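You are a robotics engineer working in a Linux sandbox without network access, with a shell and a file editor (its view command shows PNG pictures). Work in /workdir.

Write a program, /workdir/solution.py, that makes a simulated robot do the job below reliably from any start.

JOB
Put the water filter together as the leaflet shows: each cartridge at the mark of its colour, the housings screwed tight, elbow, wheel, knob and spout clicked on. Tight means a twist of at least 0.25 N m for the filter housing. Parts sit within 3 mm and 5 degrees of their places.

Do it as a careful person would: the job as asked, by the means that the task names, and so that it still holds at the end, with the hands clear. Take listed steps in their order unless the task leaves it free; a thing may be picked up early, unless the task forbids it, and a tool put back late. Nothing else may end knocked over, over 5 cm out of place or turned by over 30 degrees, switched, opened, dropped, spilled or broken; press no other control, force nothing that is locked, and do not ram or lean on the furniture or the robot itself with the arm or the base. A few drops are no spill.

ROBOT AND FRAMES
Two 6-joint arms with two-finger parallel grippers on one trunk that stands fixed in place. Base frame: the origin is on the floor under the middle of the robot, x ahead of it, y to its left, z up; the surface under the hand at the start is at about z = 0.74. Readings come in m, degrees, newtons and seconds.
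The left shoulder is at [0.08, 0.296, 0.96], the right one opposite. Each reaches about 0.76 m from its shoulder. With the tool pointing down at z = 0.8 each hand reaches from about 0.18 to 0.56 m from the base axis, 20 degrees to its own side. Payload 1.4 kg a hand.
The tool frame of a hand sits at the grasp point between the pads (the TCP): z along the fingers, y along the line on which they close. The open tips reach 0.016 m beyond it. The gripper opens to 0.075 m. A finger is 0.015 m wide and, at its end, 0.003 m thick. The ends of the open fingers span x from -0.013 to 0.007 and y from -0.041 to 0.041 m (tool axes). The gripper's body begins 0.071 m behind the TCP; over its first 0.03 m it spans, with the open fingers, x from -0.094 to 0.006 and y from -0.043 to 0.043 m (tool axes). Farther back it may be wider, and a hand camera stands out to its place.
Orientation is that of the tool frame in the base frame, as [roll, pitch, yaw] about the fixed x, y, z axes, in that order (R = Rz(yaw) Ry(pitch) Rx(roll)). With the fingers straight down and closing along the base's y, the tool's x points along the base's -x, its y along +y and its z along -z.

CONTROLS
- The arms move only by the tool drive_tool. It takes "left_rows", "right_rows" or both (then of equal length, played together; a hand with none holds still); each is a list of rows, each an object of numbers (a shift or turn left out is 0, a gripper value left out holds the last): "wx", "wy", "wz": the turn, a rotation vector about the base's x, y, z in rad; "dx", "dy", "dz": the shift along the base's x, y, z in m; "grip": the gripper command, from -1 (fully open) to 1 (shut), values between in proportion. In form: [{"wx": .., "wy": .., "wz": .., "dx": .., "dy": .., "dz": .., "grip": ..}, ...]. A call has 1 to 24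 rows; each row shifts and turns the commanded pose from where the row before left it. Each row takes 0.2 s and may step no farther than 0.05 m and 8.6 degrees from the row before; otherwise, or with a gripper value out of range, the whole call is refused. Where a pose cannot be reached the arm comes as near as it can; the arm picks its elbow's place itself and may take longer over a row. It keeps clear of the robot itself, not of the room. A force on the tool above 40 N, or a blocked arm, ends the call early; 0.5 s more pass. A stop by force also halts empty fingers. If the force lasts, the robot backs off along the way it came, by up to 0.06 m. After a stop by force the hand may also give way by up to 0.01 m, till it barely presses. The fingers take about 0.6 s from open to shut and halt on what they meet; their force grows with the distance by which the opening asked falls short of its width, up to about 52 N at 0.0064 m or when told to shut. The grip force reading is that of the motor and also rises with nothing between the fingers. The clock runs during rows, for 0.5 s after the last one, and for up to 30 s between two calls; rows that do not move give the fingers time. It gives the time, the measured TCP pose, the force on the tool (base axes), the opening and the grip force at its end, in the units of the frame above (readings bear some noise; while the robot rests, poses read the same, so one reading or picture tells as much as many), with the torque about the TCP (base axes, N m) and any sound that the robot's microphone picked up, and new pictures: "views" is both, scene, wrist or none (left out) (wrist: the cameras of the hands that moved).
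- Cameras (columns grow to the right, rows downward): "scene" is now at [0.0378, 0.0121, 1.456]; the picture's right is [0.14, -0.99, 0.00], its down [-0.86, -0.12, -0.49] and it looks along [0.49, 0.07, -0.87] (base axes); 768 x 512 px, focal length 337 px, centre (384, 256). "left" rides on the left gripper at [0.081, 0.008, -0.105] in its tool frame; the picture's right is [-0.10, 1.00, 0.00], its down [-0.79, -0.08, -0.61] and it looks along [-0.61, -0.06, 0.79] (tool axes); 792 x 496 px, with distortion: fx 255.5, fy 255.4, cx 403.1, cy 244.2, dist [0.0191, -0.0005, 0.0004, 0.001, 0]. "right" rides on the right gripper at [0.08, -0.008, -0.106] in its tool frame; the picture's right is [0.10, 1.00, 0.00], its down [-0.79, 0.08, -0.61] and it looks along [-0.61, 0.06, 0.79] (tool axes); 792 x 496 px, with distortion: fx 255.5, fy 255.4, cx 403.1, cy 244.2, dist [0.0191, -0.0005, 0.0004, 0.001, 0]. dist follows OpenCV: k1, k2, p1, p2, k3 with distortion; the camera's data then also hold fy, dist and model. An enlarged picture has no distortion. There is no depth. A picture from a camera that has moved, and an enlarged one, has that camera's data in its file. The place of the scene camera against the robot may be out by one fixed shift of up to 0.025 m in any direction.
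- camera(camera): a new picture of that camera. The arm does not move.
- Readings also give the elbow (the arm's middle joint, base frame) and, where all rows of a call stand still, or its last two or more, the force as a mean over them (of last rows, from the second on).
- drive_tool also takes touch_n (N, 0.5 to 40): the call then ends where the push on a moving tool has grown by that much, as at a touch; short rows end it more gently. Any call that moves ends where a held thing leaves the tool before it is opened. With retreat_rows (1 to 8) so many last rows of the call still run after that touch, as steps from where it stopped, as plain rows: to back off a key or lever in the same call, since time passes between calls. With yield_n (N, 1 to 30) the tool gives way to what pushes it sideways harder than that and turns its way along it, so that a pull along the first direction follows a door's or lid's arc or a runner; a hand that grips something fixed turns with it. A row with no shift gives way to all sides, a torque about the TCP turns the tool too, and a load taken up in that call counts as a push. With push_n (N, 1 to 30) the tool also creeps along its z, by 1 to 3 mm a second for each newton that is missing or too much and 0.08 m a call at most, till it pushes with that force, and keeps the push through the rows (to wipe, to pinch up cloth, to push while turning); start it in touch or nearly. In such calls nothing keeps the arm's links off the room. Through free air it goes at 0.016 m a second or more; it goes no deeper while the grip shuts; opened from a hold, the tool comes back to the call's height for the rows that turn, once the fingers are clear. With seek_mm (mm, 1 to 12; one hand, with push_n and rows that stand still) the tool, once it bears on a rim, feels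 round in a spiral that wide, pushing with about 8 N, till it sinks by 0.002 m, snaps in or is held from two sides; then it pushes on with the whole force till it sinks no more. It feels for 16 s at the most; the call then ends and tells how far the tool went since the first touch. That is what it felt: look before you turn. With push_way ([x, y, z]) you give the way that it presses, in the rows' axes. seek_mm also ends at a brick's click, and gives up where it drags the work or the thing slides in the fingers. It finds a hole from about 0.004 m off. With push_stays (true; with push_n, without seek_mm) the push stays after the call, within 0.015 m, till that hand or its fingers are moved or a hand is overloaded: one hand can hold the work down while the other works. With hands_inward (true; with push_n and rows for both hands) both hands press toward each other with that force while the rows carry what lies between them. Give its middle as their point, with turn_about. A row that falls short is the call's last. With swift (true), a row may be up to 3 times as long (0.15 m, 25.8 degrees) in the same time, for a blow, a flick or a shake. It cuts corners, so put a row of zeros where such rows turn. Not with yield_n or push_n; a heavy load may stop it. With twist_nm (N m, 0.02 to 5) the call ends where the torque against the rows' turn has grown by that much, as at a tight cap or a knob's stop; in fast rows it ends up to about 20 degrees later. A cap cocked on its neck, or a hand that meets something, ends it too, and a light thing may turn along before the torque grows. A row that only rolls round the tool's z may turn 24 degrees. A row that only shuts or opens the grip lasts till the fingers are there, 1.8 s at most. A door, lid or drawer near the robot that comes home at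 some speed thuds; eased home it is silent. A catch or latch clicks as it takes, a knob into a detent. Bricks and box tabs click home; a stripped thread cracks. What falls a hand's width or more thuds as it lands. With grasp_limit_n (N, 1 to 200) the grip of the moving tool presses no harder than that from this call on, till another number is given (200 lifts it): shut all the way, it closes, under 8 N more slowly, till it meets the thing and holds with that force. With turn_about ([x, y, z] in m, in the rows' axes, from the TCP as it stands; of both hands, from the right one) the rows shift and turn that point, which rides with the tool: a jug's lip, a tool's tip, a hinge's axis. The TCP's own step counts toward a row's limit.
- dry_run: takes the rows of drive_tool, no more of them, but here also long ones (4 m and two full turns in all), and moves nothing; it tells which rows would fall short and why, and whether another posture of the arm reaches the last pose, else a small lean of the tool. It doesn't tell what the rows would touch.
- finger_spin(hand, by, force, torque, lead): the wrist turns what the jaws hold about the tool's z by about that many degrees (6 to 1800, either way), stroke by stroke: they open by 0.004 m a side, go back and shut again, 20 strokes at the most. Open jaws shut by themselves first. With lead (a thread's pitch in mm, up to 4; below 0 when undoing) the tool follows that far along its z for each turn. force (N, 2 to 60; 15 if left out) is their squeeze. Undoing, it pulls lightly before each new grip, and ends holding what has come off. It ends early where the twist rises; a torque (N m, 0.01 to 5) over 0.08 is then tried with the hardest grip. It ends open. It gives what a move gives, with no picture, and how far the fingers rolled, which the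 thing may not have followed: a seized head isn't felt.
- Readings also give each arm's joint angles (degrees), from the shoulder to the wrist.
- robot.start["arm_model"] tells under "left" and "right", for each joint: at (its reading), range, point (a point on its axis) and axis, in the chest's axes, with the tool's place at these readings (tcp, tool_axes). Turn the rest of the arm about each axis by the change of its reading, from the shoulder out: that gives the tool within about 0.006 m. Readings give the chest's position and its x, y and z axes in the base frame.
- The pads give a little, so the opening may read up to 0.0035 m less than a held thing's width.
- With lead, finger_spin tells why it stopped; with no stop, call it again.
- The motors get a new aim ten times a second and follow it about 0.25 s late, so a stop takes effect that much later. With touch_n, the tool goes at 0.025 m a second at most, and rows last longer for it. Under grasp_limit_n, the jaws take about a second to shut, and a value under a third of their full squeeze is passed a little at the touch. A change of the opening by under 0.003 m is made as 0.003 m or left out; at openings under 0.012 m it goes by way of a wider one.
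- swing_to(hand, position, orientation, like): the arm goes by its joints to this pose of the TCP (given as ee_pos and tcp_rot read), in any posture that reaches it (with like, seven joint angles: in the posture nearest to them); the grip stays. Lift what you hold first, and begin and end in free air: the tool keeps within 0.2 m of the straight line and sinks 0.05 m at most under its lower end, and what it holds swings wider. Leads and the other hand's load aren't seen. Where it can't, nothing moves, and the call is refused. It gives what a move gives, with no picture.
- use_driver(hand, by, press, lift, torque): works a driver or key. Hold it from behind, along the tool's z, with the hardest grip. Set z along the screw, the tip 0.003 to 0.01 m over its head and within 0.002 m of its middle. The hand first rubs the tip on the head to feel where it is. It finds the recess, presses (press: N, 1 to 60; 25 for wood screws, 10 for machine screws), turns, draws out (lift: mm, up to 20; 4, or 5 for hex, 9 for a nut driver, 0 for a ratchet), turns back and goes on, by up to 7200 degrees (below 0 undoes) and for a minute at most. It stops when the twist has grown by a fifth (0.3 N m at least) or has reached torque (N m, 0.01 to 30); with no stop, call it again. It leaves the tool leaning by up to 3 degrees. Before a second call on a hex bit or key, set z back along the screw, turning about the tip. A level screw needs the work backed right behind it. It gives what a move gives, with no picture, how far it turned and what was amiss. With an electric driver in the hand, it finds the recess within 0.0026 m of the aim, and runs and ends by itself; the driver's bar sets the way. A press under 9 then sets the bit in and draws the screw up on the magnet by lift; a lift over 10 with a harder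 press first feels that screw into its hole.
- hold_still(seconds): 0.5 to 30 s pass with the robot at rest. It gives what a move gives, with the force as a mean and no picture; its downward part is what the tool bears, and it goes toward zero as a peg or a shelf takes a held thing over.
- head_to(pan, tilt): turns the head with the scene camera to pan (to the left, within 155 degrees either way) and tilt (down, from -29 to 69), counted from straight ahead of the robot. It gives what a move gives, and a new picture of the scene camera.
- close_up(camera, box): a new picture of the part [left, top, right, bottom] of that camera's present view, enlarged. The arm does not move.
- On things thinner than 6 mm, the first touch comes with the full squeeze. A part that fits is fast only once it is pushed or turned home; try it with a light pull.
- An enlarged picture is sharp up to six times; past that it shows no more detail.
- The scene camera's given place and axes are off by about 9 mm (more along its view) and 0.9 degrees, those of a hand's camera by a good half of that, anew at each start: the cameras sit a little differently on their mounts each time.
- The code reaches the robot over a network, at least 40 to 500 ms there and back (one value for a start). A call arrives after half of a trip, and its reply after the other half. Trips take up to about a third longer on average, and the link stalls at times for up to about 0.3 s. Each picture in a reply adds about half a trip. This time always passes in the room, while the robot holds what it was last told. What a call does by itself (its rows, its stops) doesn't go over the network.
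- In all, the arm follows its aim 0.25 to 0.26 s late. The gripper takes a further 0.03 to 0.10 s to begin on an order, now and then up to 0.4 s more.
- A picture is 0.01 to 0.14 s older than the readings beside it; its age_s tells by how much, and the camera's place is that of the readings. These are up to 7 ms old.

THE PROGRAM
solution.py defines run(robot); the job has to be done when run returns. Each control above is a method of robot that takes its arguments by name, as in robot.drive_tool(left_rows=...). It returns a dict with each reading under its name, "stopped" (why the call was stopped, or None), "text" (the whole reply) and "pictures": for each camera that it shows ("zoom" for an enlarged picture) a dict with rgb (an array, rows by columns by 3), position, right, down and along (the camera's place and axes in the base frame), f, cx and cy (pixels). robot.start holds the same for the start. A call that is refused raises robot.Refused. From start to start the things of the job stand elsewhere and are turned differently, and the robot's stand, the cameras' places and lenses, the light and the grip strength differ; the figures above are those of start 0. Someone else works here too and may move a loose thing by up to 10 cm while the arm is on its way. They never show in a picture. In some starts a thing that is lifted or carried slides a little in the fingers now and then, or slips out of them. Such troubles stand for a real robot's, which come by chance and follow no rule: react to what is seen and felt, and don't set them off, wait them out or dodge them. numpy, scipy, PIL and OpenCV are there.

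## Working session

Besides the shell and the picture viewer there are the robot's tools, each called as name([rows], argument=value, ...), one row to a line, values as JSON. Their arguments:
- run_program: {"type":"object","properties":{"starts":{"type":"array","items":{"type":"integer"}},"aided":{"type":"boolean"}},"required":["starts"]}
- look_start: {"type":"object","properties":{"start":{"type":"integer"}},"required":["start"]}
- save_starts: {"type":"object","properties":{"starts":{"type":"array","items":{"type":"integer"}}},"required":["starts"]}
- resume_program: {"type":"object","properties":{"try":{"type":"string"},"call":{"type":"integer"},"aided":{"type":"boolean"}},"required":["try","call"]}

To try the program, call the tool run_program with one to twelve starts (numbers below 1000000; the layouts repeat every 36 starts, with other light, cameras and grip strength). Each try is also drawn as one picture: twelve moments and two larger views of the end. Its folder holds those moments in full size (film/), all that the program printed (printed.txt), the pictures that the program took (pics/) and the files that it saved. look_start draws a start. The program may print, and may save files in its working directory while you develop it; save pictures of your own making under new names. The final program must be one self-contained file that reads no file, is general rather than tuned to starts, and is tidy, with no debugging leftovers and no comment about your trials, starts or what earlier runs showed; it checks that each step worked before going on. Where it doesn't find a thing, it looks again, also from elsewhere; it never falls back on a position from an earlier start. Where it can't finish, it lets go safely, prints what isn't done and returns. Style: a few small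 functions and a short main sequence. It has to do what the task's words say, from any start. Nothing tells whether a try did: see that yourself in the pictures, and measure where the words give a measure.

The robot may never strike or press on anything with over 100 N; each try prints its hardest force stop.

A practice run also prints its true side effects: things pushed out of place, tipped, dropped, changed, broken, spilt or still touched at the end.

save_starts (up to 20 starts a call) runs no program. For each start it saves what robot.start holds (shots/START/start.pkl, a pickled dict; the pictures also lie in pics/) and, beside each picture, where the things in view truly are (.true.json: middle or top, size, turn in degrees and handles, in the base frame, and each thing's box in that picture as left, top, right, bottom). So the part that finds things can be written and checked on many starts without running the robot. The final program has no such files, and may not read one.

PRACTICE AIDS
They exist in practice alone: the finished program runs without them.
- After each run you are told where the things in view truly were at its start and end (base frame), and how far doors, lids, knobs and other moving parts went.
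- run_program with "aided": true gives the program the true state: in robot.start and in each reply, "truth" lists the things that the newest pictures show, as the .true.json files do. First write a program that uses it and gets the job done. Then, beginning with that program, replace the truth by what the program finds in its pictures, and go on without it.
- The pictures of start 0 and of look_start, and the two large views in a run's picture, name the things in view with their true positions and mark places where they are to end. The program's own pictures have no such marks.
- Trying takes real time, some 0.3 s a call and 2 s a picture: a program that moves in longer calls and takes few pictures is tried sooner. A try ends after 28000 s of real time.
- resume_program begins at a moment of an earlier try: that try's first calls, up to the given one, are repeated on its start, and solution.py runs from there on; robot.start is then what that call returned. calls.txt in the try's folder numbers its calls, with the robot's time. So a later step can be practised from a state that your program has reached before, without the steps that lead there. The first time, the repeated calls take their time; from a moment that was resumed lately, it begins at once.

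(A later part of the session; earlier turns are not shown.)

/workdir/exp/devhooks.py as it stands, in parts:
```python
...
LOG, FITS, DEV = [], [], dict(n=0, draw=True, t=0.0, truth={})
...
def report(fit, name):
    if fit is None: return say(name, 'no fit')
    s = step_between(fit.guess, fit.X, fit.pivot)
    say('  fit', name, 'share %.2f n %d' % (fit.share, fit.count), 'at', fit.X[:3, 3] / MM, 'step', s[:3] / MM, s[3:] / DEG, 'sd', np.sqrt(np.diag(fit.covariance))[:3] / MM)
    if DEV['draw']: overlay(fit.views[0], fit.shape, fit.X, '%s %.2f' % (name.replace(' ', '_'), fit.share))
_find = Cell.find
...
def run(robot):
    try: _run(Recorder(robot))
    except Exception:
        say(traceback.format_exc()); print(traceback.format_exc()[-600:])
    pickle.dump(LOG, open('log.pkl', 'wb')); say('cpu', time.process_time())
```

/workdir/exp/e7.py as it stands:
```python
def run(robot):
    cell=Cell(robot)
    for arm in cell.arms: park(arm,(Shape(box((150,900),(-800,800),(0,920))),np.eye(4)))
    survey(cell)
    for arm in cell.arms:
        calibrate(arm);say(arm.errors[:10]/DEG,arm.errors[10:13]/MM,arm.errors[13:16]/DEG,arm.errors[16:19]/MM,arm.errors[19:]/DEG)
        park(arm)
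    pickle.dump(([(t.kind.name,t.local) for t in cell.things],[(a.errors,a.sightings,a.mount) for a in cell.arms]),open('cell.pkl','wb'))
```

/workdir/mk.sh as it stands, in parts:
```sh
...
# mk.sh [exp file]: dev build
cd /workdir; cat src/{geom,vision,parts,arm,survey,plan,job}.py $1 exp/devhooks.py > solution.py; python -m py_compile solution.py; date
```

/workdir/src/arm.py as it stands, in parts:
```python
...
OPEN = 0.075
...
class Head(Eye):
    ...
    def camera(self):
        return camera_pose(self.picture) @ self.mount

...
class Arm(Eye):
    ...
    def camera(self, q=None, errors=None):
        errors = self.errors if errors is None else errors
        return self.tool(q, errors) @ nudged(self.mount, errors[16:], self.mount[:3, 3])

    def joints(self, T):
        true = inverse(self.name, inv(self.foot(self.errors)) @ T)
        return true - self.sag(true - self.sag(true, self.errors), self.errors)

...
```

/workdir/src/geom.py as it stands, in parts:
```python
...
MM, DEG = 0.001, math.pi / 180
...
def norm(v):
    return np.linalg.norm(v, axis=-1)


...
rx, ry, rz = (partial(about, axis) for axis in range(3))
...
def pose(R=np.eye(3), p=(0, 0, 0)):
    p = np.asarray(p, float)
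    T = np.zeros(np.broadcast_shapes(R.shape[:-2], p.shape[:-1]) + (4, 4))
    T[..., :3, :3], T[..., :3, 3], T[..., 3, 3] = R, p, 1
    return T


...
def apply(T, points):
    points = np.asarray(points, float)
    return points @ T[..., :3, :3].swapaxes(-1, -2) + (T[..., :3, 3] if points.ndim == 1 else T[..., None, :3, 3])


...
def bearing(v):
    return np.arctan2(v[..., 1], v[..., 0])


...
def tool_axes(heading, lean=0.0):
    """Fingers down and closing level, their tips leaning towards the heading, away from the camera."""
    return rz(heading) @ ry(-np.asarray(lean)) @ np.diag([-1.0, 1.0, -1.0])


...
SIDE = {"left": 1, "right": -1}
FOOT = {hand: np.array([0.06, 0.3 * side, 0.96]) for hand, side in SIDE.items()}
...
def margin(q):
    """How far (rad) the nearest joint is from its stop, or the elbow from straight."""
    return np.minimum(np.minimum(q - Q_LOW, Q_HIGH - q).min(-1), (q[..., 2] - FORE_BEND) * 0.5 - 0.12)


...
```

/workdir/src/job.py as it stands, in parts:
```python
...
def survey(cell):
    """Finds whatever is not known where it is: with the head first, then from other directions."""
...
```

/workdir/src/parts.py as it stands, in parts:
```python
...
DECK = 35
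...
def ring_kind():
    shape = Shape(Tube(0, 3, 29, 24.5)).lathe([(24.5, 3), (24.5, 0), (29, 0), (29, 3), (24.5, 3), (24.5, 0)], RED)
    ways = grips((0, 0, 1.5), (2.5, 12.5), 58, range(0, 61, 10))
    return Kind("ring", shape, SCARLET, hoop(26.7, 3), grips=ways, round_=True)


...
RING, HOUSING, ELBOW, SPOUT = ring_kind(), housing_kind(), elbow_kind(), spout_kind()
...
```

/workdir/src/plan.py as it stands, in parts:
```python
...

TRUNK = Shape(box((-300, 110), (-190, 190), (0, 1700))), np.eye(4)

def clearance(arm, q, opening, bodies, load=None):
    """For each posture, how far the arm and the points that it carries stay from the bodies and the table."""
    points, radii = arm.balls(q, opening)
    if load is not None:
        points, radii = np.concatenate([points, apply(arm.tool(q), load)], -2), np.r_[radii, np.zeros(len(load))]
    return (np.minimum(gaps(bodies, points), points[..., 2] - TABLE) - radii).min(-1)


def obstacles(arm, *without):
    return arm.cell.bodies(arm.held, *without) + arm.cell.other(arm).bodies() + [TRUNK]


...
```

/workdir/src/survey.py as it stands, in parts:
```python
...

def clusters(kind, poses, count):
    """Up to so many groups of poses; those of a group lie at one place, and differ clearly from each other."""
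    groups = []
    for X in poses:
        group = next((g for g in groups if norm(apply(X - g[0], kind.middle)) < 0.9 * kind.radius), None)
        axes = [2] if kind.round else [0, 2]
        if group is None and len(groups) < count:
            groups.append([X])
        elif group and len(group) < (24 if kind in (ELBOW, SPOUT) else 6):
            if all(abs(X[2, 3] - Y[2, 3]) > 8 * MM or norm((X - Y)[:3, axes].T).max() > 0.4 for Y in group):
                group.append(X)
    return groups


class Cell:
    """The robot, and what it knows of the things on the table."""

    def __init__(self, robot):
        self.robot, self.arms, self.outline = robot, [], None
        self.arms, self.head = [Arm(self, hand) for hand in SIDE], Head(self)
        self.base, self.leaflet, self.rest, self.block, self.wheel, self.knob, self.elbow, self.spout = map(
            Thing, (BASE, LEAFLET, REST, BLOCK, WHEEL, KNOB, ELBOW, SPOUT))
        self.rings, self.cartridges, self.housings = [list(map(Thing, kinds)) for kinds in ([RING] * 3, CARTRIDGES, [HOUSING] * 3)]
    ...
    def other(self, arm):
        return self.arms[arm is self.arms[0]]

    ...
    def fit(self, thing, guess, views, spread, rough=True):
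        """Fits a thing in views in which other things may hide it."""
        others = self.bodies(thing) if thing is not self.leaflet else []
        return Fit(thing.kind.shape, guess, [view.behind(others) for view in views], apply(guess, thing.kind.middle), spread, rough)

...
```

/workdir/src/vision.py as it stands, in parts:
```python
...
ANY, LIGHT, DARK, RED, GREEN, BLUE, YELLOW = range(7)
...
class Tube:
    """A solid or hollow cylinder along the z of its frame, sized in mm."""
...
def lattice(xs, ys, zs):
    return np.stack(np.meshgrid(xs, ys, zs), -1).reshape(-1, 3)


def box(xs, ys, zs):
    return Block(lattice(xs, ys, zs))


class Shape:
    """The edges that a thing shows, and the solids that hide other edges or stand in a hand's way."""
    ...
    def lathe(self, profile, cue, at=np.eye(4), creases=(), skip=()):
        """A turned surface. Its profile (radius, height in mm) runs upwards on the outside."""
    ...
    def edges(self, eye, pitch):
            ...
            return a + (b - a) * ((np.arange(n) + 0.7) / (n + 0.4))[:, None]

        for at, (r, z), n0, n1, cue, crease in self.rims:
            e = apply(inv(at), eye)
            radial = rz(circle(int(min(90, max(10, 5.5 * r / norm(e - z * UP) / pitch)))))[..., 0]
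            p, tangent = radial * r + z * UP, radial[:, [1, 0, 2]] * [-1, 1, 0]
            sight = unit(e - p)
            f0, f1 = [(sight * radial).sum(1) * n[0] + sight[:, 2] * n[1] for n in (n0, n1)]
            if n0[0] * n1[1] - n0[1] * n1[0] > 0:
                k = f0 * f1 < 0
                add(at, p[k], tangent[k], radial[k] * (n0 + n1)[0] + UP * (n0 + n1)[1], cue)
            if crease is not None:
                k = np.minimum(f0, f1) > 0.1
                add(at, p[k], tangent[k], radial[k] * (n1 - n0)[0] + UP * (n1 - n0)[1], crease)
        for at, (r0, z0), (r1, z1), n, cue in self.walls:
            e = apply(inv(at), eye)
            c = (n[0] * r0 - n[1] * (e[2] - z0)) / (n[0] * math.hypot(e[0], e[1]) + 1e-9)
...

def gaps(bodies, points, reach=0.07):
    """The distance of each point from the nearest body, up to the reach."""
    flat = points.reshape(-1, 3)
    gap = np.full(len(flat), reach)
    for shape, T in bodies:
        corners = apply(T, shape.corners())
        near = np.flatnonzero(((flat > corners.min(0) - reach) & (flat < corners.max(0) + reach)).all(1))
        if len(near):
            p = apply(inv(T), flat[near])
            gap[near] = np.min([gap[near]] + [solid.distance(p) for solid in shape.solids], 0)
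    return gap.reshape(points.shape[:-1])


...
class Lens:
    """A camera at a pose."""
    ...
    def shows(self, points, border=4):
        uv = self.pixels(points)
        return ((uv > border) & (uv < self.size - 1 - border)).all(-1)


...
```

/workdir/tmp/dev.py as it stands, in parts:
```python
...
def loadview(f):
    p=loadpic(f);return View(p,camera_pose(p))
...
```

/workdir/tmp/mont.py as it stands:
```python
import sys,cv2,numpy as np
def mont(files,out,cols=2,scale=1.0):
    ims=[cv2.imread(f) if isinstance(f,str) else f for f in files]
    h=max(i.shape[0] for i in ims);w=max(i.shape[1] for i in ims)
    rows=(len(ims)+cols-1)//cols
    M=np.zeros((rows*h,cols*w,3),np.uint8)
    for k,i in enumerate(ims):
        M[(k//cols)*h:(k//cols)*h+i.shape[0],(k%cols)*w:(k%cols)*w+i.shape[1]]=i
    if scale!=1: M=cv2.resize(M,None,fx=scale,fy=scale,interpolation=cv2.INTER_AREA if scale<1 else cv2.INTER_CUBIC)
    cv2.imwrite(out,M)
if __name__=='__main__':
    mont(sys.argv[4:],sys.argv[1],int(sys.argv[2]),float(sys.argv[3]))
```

```bash
cd /workdir && cat >> tmp/dev.py <<'E'
class Fake:
    def __init__(s,n): s.start=pickle.load(open(f'/workdir/shots/{n}/start.pkl','rb'))
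def fakecell(n,run=None):
    cell=Cell(Fake(n))
    if run:
        th,ar=pickle.load(open(f'/workdir/runs/{run}/cell.pkl','rb'))[:2]
        for t,(_,X) in zip(cell.things,th): t.local=X
    for arm in cell.arms:
        arm.q=arm.aim=arm.joints(pose(tool_axes(1.4*SIDE[arm.name]),(0.12,0.58*SIDE[arm.name],1.0)))
    return cell
E
cat > tmp/t16.py <<'E'
exec(open('/workdir/tmp/dev.py').read())
cell=fakecell(8,'013_start8');arm=cell.arms[0]
points=apply(cell.base.X, lattice((-0.17, -0.1, -0.015, 0.07, 0.16), (-0.04, 0.03), DECK * MM))
rng=np.random.default_rng(0)
n, middle = 3000, points.mean(0)
heading = bearing(middle - FOOT[arm.name]) + rng.uniform(-0.7, 0.7, n)
R = tool_axes(heading, rng.uniform(0.1, 1.0, n)) @ rz(rng.uniform(-0.5, 0.5, n))
q = arm.joints(pose(R, middle * [1, 1, 0] + rng.uniform((-0.25, -0.25, 0.88), (0.05, 0.25, 1.02), (n, 3))))
q = q[margin(q) > 0.2];print(len(q))
C = arm.camera(q)
seen = np.array([Lens(arm.picture, T).shows(points, 50).mean() for T in C]);print(np.histogram(seen))
q = q[(seen > 0.75) & (norm(C[:, :3, 3] - middle) < 0.36)][:250];print(len(q))
print(np.sort(clearance(arm, q, OPEN, obstacles(arm)))[::10])
for b in obstacles(arm): print(clearance(arm,q[:5],OPEN,[b]))
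E
python tmp/t16.py
```

```text
2667
(array([ 240,  113,  283,    0,  178,  353,  175,    0,  174, 1151]), array([0. , 0.1, 0.2, 0.3, 0.4, 0.5, 0.6, 0.7, 0.8, 0.9, 1. ]))
250
[-0.06 -0.03 -0.02 -0.02 -0.01 -0.01 -0.   -0.    0.    0.01  0.02  0.02  0.02  0.02  0.02  0.02  0.02  0.02  0.02  0.02  0.02  0.02  0.02  0.02  0.02]
[0.02 0.02 0.02 0.02 0.02]
[0.02 0.02 0.02 0.02 0.02]
[0.02 0.02 0.02 0.02 0.02]
[0.02 0.02 0.02 0.02 0.02]
[0.02 0.02 0.02 0.02 0.02]
[0.02 0.02 0.02 0.02 0.02]
[0.02 0.02 0.02 0.02 0.02]
[0.02 0.02 0.02 0.02 0.02]
[0.02 0.02 0.02 0.02 0.02]
[0.02 0.02 0.02 0.02 0.02]
[0.02 0.02 0.02 0.02 0.02]
[0.02 0.02 0.02 0.02 0.02]
[0.02 0.02 0.02 0.02 0.02]
[0.02 0.02 0.02 0.02 0.02]
[0.02 0.02 0.02 0.02 0.02]
[0.02 0.02 0.02 0.02 0.02]
[ 0.01 -0.01 -0.02  0.02  0.01]
```

View /workdir/runs/013_start8/film.png

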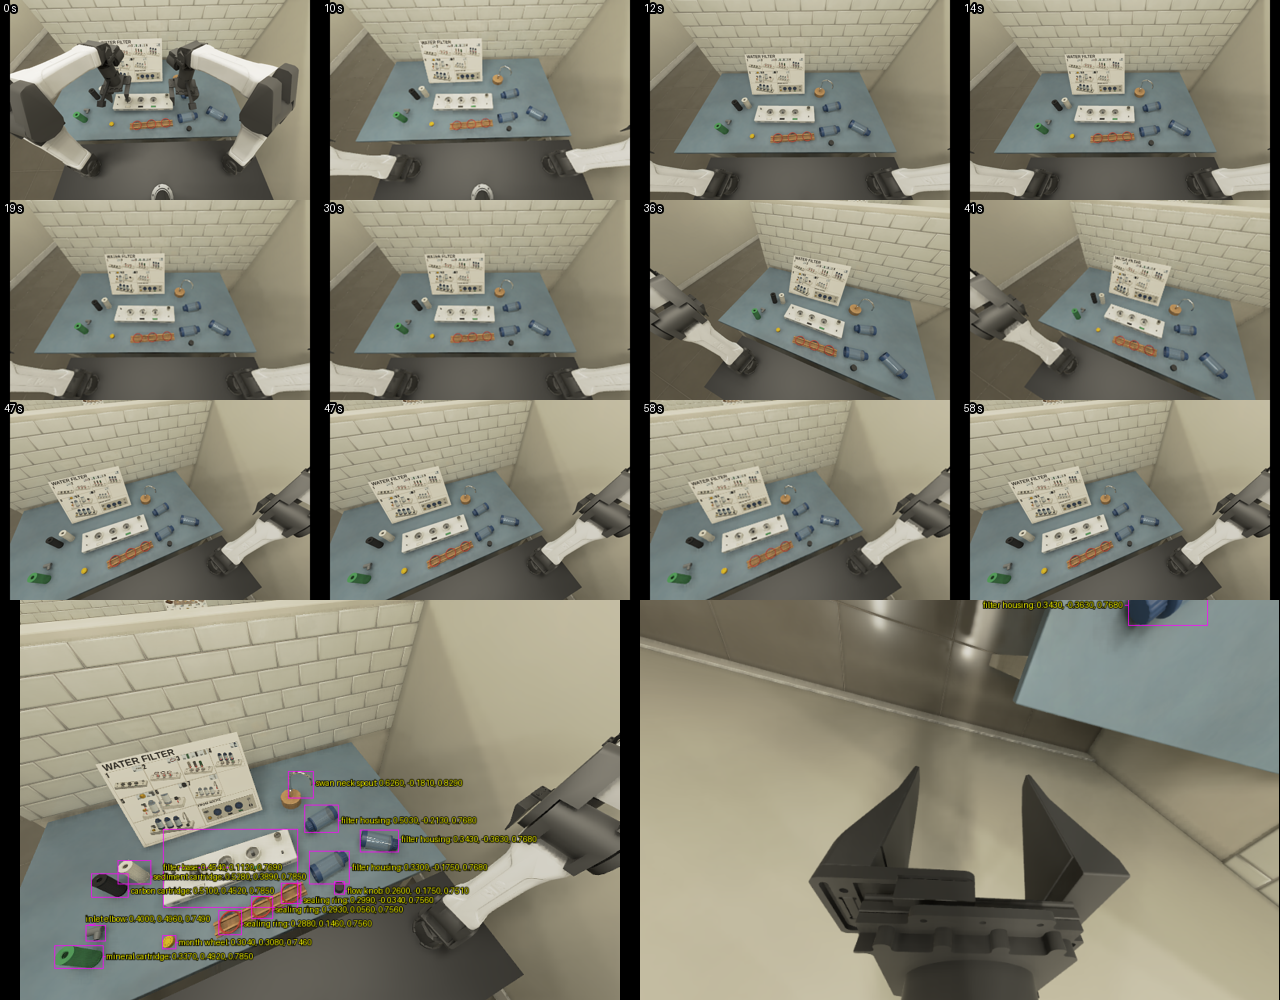

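```bash
cd /workdir && python tmp/mont.py tmp/m.png 2 1.1 shots/8/pics/000_right.png runs/013_start8/pics/005_scene.png runs/013_start8/pics/085_right.png runs/013_start8/pics/06?_scene.png 2>&1 | tail -1; ls runs/013_start8/pics | grep -v zoom | grep png; cat runs/013_start8/calls.txt | head -8 | cut -c1-200
```

```text
AttributeError: 'NoneType' object has no attribute 'shape'
000_left.png
000_right.png
000_scene.png
004_scene.png
005_scene.png
007_scene.png
044_scene.png
045_scene.png
067_scene.png
068_scene.png
1 4.6 s drive_tool
2 10.3 s drive_tool
3 11.6 s head_to
4 12.0 s camera
5 12.9 s close_up
6 13.7 s camera
7 14.3 s close_up
8 15.0 s close_up
```

```bash
cd /workdir && python tmp/mont.py tmp/m.png 2 1.1 shots/8/pics/000_right.png runs/013_start8/pics/005_scene.png shots/8/pics/000_left.png runs/013_start8/pics/068_scene.png
```

```text
(no output)
```

View /workdir/tmp/m.png

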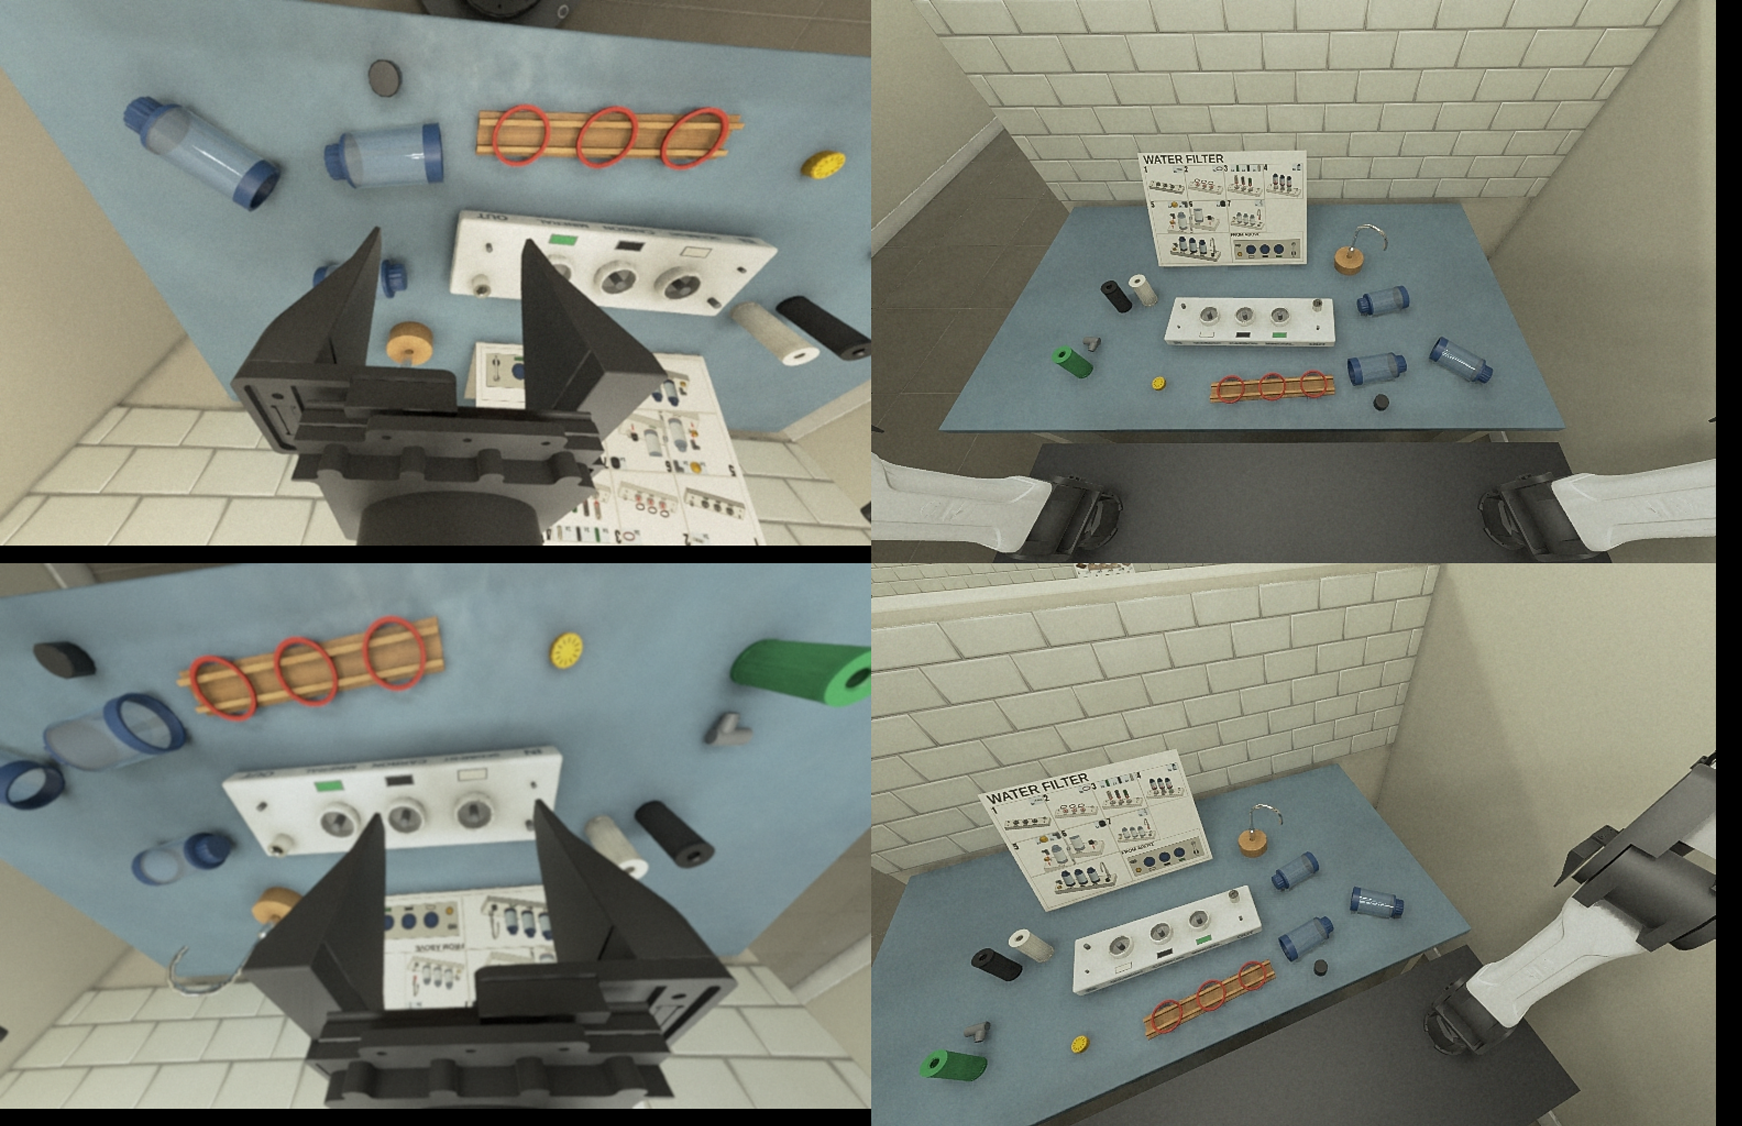

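```bash
cd /workdir && cat > tmp/t17.py <<'E'
exec(open('/workdir/tmp/dev.py').read())
def hit(v,uv,z):
    d=v.T[:3,:3]@np.r_[(np.array(uv)-v.centre)/v.f,1];return v.eye+d*(z-v.eye[2])/d[2]
v=loadview('/workdir/runs/013_start8/pics/005_scene.png')
for z in (0.893,0.85,0.8): print(z,hit(v,((1040-871)/1.1,403),z),hit(v,((1560-871)/1.1,403),z))
print('table',hit(v,((941-871)/1.1,430/1.1),.74),hit(v,((1564-871)/1.1,428/1.1),.74),hit(v,((1462-871)/1.1,203/1.1),.74))
print('foot',hit(v,((1085-871)/1.1,512/1.1),.9))
v=loadview('/workdir/runs/013_start8/pics/068_scene.png')
print('floor corner',hit(v,((1397-871)/1.1,(741-563)/1.1),0), hit(v,((1397-871)/1.1,(741-563)/1.1),0.74),hit(v,((1380-871)/1.1,(805-563)/1.1),0))
print(hit(v,((1530-871)/1.1,(1117-563)/1.1),0),hit(v,((1578-871)/1.1,(1090-563)/1.1),0.893))
E
python tmp/t17.py
```

```text
0.893 [0.16 0.41 0.89] [ 0.16 -0.43  0.89]
0.85 [0.16 0.44 0.85] [ 0.16 -0.46  0.85]
0.8 [0.17 0.47 0.8 ] [ 0.17 -0.5   0.8 ]
table [0.21 0.74 0.74] [ 0.21 -0.57  0.74] [ 0.93 -0.58  0.74]
foot [0.07 0.3  0.9 ]
floor corner [ 1.88 -1.69  0.  ] [ 0.96 -0.86  0.74] [ 1.28 -1.16  0.  ]
[-0.27 -0.8   0.  ] [-0.08 -0.43  0.89]
```

```bash
cd /workdir && python - <<'E'
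s=open('src/survey.py').read()
a=s.index("def clusters");b=s.index("class Cell")
s=s[:a]+'''def clusters(kind, poses, count):
    """Up to so many groups of poses; those of a group lie at one place, and differ clearly from each other."""
    groups, axes = [], [2] if kind.round else [0, 2]
    for X in poses:
        group = next((g for g in groups if norm(apply(X - g[0], kind.middle)) < 0.9 * kind.radius + 5 * MM), None)
        if group is None and len(groups) < count:
            groups.append([X])
        elif group:
            alike = [Y for Y in group if norm(X[2, :3] - Y[2, :3]) < 0.5 and abs(X[2, 3] - Y[2, 3]) < 8 * MM]
            if len(alike) < (8 if kind in (ELBOW, SPOUT) else 4) and all(norm((X - Y)[:3, axes].T).max() > 0.4 for Y in alike):
                group.append(X)
    return groups


'''+s[b:]
open('src/survey.py','w').write(s)
s=open('src/vision.py').read()
s=s.replace("reach=0.07","reach=0.11")
open('src/vision.py','w').write(s)
s=open('src/plan.py').read()
s=s.replace("TRUNK = Shape(box((-300, 110), (-190, 190), (0, 1700))), np.eye(4)","TRUNK = Shape(box((-300, 165), (-425, 425), (0, 895)), box((-90, 50), (-70, 70), (895, 1600))), np.eye(4)")
open('src/plan.py','w').write(s)
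s=open('src/parts.py').read()
s=s.replace("Shape(Tube(0, 3, 29, 24.5)).lathe([(24.5, 3), (24.5, 0), (29, 0), (29, 3), (24.5, 3), (24.5, 0)], RED)","Shape(Tube(0, 3.5, 29.3, 25.3)).lathe([(25.3, 3.5), (25.3, 0), (29.5, 0), (29.5, 3.5), (25.3, 3.5), (25.3, 0)], RED)")
open('src/parts.py','w').write(s)
s=open('exp/devhooks.py').read()
s=s.replace("    if DEV['draw']:","    if DEV.get('keep'): FITS.append((name, [(v.picture, v.T) for v in fit.views], fit.X, fit.share))\n    if DEV['draw']:")
s=s.replace("    pickle.dump(LOG,","    if FITS: pickle.dump(FITS, open('fits.pkl', 'wb'))\n    pickle.dump(LOG,")
open('exp/devhooks.py','w').write(s)
s=open('exp/e7.py').read()
s=s.replace("    cell=Cell(robot)","    DEV['keep']=1;cell=Cell(robot)")
open('exp/e7.py','w').write(s)
E
./mk.sh exp/e7.py
```

```text
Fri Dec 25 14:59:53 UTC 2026
```

run_program(starts=[8,9])

```text
start 8: the program ran to its end; ended at 124 s after 66 calls; force stops 0; side effects: none; picture: runs/014_start8/film.png
truly, at the start (base frame, m): filter base middle [0.454, 0.112, 0.769], turned -91.0 degrees; sealing ring middle [0.288, 0.146, 0.756], turned -87.0 degrees; sediment cartridge middle [0.528, 0.389, 0.785], turned 20.0 degrees; sealing ring middle [0.293, 0.056, 0.756], turned -87.0 degrees; carbon cartridge middle [0.51, 0.452, 0.785], turned -101.0 degrees; sealing ring middle [0.299, -0.034, 0.756], turned -87.0 degrees; mineral cartridge middle [0.337, 0.492, 0.785], turned -54.0 degrees; filter housing middle [0.33, -0.175, 0.768], turned -80.0 degrees; filter housing middle [0.343, -0.363, 0.768], turned -125.0 degrees; filter housing middle [0.503, -0.213, 0.768], turned 103.0 degrees; inlet elbow middle [0.4, 0.496, 0.749], turned -6.0 degrees; month wheel middle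 [0.304, 0.308, 0.746], turned -1.0 degrees; flow knob middle [0.26, -0.175, 0.751], turned 91.0 degrees; swan neck spout middle [0.626, -0.181, 0.829], turned -33.0 degrees; seal rest middle [0.293, 0.056, 0.747], turned -87.0 degrees; spout block middle [0.649, -0.146, 0.757], turned -123.0 degrees
truly, at the end (base frame, m): filter base middle [0.454, 0.112, 0.769], turned -91.0 degrees; sealing ring middle [0.288, 0.146, 0.756], turned -87.0 degrees; sediment cartridge middle [0.528, 0.389, 0.785], turned 20.0 degrees; sealing ring middle [0.293, 0.056, 0.756], turned -87.0 degrees; carbon cartridge middle [0.51, 0.452, 0.785], turned -101.0 degrees; sealing ring middle [0.299, -0.034, 0.756], turned -87.0 degrees; mineral cartridge middle [0.337, 0.492, 0.785], turned -54.0 degrees; filter housing middle [0.33, -0.175, 0.768], turned -80.0 degrees; filter housing middle [0.343, -0.363, 0.768], turned -125.0 degrees; filter housing middle [0.503, -0.213, 0.768], turned 103.0 degrees; inlet elbow middle [0.4, 0.496, 0.749], turned -6.0 degrees; month wheel middle [0.304, 0.308, 0.746], turned -1.0 degrees; flow knob middle [0.26, -0.175, 0.751], turned 91.0 degrees; swan neck spout middle [0.626, -0.181, 0.829], turned -33.0 degrees

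start 9: the program ran to its end; ended at 16 s after 12 calls; force stops 0; side effects: none; picture: runs/014_start9/film.png
truly, at the start (base frame, m): filter base middle [0.55, 0.118, 0.769], turned 74.0 degrees; sealing ring middle [0.361, 0.193, 0.756], turned -89.0 degrees; sediment cartridge middle [0.627, 0.376, 0.785], turned -123.0 degrees; sealing ring middle [0.363, 0.104, 0.756], turned -89.0 degrees; carbon cartridge middle [0.565, 0.435, 0.785], turned 1.0 degrees; sealing ring middle [0.365, 0.014, 0.756], turned -89.0 degrees; mineral cartridge middle [0.497, 0.545, 0.785], turned 140.0 degrees; filter housing middle [0.354, -0.13, 0.768], turned 105.0 degrees; filter housing middle [0.352, -0.283, 0.768], turned -72.0 degrees; filter housing middle [0.499, -0.268, 0.8], turned -96.0 degrees; inlet elbow middle [0.431, 0.464, 0.749], turned 160.0 degrees; month wheel middle [0.327, 0.319, 0.746], turned -59.0 degrees; flow knob middle [0.298, -0.003, 0.751], turned -2.0 degrees; swan neck spout middle [0.678, -0.205, 0.829], turned 31.0 degrees; seal rest middle [0.363, 0.104, 0.747], turned -89.0 degrees
truly, at the end (base frame, m): filter base middle [0.55, 0.118, 0.769], turned 74.0 degrees; sealing ring middle [0.361, 0.193, 0.756], turned -89.0 degrees; sediment cartridge middle [0.627, 0.376, 0.785], turned -123.0 degrees; sealing ring middle [0.363, 0.104, 0.756], turned -89.0 degrees; carbon cartridge middle [0.565, 0.435, 0.785], turned 1.0 degrees; sealing ring middle [0.365, 0.014, 0.756], turned -89.0 degrees; mineral cartridge middle [0.497, 0.545, 0.785], turned 140.0 degrees; filter housing middle [0.354, -0.13, 0.768], turned 105.0 degrees; filter housing middle [0.352, -0.283, 0.768], turned -72.0 degrees; filter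 housing middle [0.499, -0.268, 0.8], turned -96.0 degrees; inlet elbow middle [0.431, 0.464, 0.749], turned 160.0 degrees; month wheel middle [0.327, 0.319, 0.746], turned -59.0 degrees; flow knob middle [0.298, -0.003, 0.751], turned -2.0 degrees; swan neck spout middle [0.678, -0.205, 0.829], turned 31.0 degrees
solution.py:392: RuntimeWarning: invalid value encountered in cast
  self.view, self.points, self.cue, self.uv = view, p, e[:, 9].astype(int), view.pixels(p)
ad, rough)
  File "solution.py", line 1189, in _fit
    _Fit(self, shape, guess, views, pivot, spread, rough)
    ~~~~^^^^^^^^^^^^^^^^^^^^^^^^^^^^^^^^^^^^^^^^^^^^^^^^^
  File "solution.py", line 483, in __init__
    X = nudged(X, search(traces[0], spread), pivot)
                  ~~~~~~^^^^^^^^^^^^^^^^^^^
  File "solution.py", line 447, in search
    maps = edge_maps(trace.view, kinds, low, high, scale)
  File "solution.py", line 429, in edge_maps
    x, y = gx @ CUES[cue], gy @ CUES[cue]
                ~~~~^^^^^
IndexError: index -9223372036854775808 is out of bounds for axis 0 with size 7
```

```bash
cd /workdir && sed -i 's/if n0\[0\] \* n1\[1\] - n0\[1\] \* n1\[0\] > 0:/if cue is not None and n0[0] * n1[1] - n0[1] * n1[0] > 0:/' src/vision.py && cat runs/014_start8/log.txt | cut -c1-200; head -9 runs/014_start9/log.txt| cut -c1-200
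```

```text
[5 12s]   fit find base share 0.95 n 387 at [452.67 101.7  752.33] step [ 0.45 -2.02 14.33] [-0.53 -0.42 -0.93] sd [0.35 0.12 0.54]
[7 12s]   fit find leaflet share 1.00 n 98 at [640.27 180.13 741.8 ] step [ 1.04 -2.67  1.59] [0.47 0.13 1.28] sd [1.17 0.58 1.23]
[8 12s]   fit find seal rest share 0.77 n 146 at [287.27  52.56 740.26] step [3.29 4.55 0.26] [ 0.06  0.21 -2.4 ] sd [0.37 0.35 1.05]
[9 12s]   fit find spout block share 0.76 n 110 at [ 641.33 -148.46  739.68] step [ 1.38 -2.45 -0.32] [-0.05  0.17 -0.01] sd [1.2  0.38 1.32]
[9 12s] find ring no fit
[9 12s] find ring no fit
[9 12s] find ring no fit
[10 12s]   fit find housing share 0.75 n 213 at [ 372.87 -318.78  766.49] step [ 4.47 -5.32 -1.45] [-0.01  0.09 -5.33] sd [0.44 0.57 1.02]
[11 12s]   fit find housing share 0.78 n 236 at [ 314.22 -120.04  767.11] step [-3.81 -2.69 -1.35] [0.45 0.03 9.65] sd [0.44 0.32 1.07]
[12 12s]   fit find housing share 0.86 n 175 at [ 511.86 -274.54  767.42] step [-4.15  1.28 -0.63] [-0.04 -0.03 -1.38] sd [0.82 0.48 1.21]
[13 12s]   fit find white cartridge share 0.76 n 83 at [521.24 385.42 740.21] step [1.25 3.42 0.21] [-0.    0.02  0.01] sd [1.19 0.93 1.42]
[14 12s]   fit find black cartridge share 0.89 n 84 at [502.24 448.27 740.45] step [0.54 0.45 0.45] [-0.23  0.37  0.  ] sd [0.98 0.97 1.41]
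[15 12s]   fit find green cartridge share 0.82 n 85 at [330.23 488.39 740.53] step [-3.47  4.73  0.53] [-0.44  0.39 -0.  ] sd [0.78 1.1  1.4 ]
[16 12s]   fit find wheel share 0.92 n 52 at [297.14 305.31 740.02] step [-0.87  1.29  0.02] [ 0.11 -0.09 -0.  ] sd [0.56 0.66 1.46]
[19 12s]   fit find knob share 0.94 n 63 at [ 253.61 -179.12  740.11] step [ 3.61 -3.11  0.11] [-0.01  0.04 -0.  ] sd [0.55 0.55 1.44]
[20 12s]   fit find spout share 0.78 n 134 at [ 645.01 -148.43  743.45] step [ 2.32 -0.01  0.14] [-0.52 -0.04 -0.89] sd [1.36 0.46 1.38]
[21 12s]   fit find elbow share 0.76 n 59 at [401.79 508.97 748.36] step [-0.8   3.13  0.11] [ 0.03 -0.1  -4.74] sd [0.77 1.04 1.45]
[23 28s] find ring no fit
[23 28s] find ring no fit
[23 28s] find ring no fit
[25 30s] find ring no fit
[25 30s] find ring no fit
[25 30s] find ring no fit
[26 30s]   fit sight left share 0.99 n 105 at [-0.27  7.   -7.07] step [-0.27  7.   -7.07] [-0.07 -0.28 -0.01] sd [0.23 0.18 0.58]
[28 37s]   fit sight left share 0.89 n 341 at [456.18 112.18 738.46] step [ 7.65  2.61 -1.09] [0.19 0.25 1.09] sd [0.46 0.34 0.35]
[30 41s]   fit sight left share 0.85 n 247 at [445.79 108.9  739.67] step [-0.99  1.75 -0.2 ] [-0.3   0.17 -0.13] sd [0.59 0.68 0.96]
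[32 44s]   fit sight left share 0.81 n 300 at [447.94 108.14 739.07] step [ 0.44  0.42 -1.73] [-0.3   0.13  0.14] sd [0.38 0.32 0.5 ]
[34 49s]   fit sight left share 0.85 n 318 at [447.8  108.86 739.75] step [-0.3  -0.14  0.07] [ 0.17 -0.15  0.09] sd [0.51 0.28 0.42]
[36 52s]   fit sight left share 0.85 n 303 at [447.54 109.38 739.51] step [ 0.05  1.27 -0.48] [-0.17 -0.03  0.07] sd [0.72 0.97 0.76]
[38 56s]   fit sight left share 0.87 n 367 at [448.08 108.14 739.84] step [ 0.21 -0.22 -0.44] [-0.06 -0.11  0.06] sd [0.56 0.6  0.62]
[40 60s]   fit sight left share 0.82 n 324 at [448.07 107.95 740.09] step [-0.1  -0.05  0.38] [-0.17 -0.29  0.02] sd [0.61 0.33 0.7 ]
[43 67s]   fit sight left share 0.88 n 307 at [448.66 109.19 741.08] step [1.1  0.98 0.99] [-0.04  0.06  0.22] sd [1.06 0.43 0.59]
[43 67s] [ 0.12 -0.33  0.17 -0.83 -0.58  1.19  0.12  0.04  0.31  0.29] [-9.04 -3.31  1.93] [ 0.19 -0.19  0.06] [-0.78 -6.45  6.65] [0.27 0.5  0.01]
[46 76s]   fit sight right share 0.99 n 95 at [1.88 5.23 3.01] step [1.88 5.23 3.01] [ 0.31 -0.14 -0.24] sd [0.22 0.18 0.6 ]
[49 84s]   fit sight right share 0.87 n 254 at [456.08 125.84 749.94] step [ 5.24 12.03  3.69] [ 1.6  -1.67  0.56] sd [0.5  0.46 0.69]
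[51 88s]   fit sight right share 0.84 n 376 at [451.27 107.31 739.64] step [ 1.8  -1.02 -0.77] [ 0.12 -0.22 -0.67] sd [0.27 0.14 0.21]
[53 91s]   fit sight right share 0.84 n 292 at [447.24 107.61 739.08] step [-0.58 -0.83 -1.18] [ 0.17  0.04 -0.26] sd [0.37 0.28 0.4 ]
[55 94s]   fit sight right share 0.90 n 367 at [448.89 107.98 741.44] step [ 0.11 -0.46  0.71] [ 0.07 -0.4  -0.13] sd [0.31 0.25 0.32]
[57 99s]   fit sight right share 0.91 n 174 at [448.33 108.4  740.61] step [ 0.3  -0.46 -0.22] [ 0.23 -0.07 -0.13] sd [0.64 0.66 1.13]
[59 102s]   fit sight right share 0.90 n 364 at [448.01 108.07 740.3 ] step [ 0.82 -0.67  0.07] [ 0.08  0.12 -0.08] sd [0.88 0.3  0.59]
[61 106s]   fit sight right share 0.83 n 381 at [447.18 109.56 741.99] step [-0.28  0.6   1.21] [ 0.2  -0.04  0.03] sd [0.3  0.35 0.26]
[64 113s]   fit sight right share 0.90 n 333 at [448.41 109.28 741.56] step [0.6  0.4  1.45] [ 0.14 -0.1  -0.05] sd [0.55 0.65 0.49]
[64 113s] [ 0.2  -0.6   0.95  1.39  0.26  0.61  0.11  0.11  0.05  0.32] [ 4.28 -5.44  0.69] [-0.52 -0.66  0.1 ] [-2.03 -5.35 -2.85] [-0.26  0.04  0.35]
[66 124s] cpu 14.26635444
[6 12s]   fit find base share 0.94 n 365 at [565.23 111.48 762.87] step [-15.17  -0.16  24.86] [-0.71 -0.75  2.35] sd [0.82 0.24 0.96]
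[8 12s]   fit find leaflet share 1.00 n 103 at [710.97 168.48 742.13] step [-0.15  1.83  1.83] [0.54 0.18 1.46] sd [1.26 0.57 1.23]
[9 12s]   fit find seal rest share 0.87 n 134 at [369.61 104.46 739.47] step [ 5.65  0.46 -0.53] [-0.03  0.29  1.53] sd [0.65 0.33 1.44]
[10 12s]   fit find spout block share 0.80 n 126 at [ 662.88 -166.37  739.53] step [-1.11 -2.36 -0.47] [-0.06  0.03 -0.01] sd [1.18 0.36 1.26]
[10 12s] find ring no fit
[10 12s] find ring no fit
[10 12s] find ring no fit
[11 12s]   fit find housing share 0.84 n 158 at [ 506.32 -266.28  739.98] step [-1.58 -6.28 -0.02] [ 0.01  0.1  -0.  ] sd [1.1  0.56 1.37]
[12 12s] Traceback (most recent call last):
```

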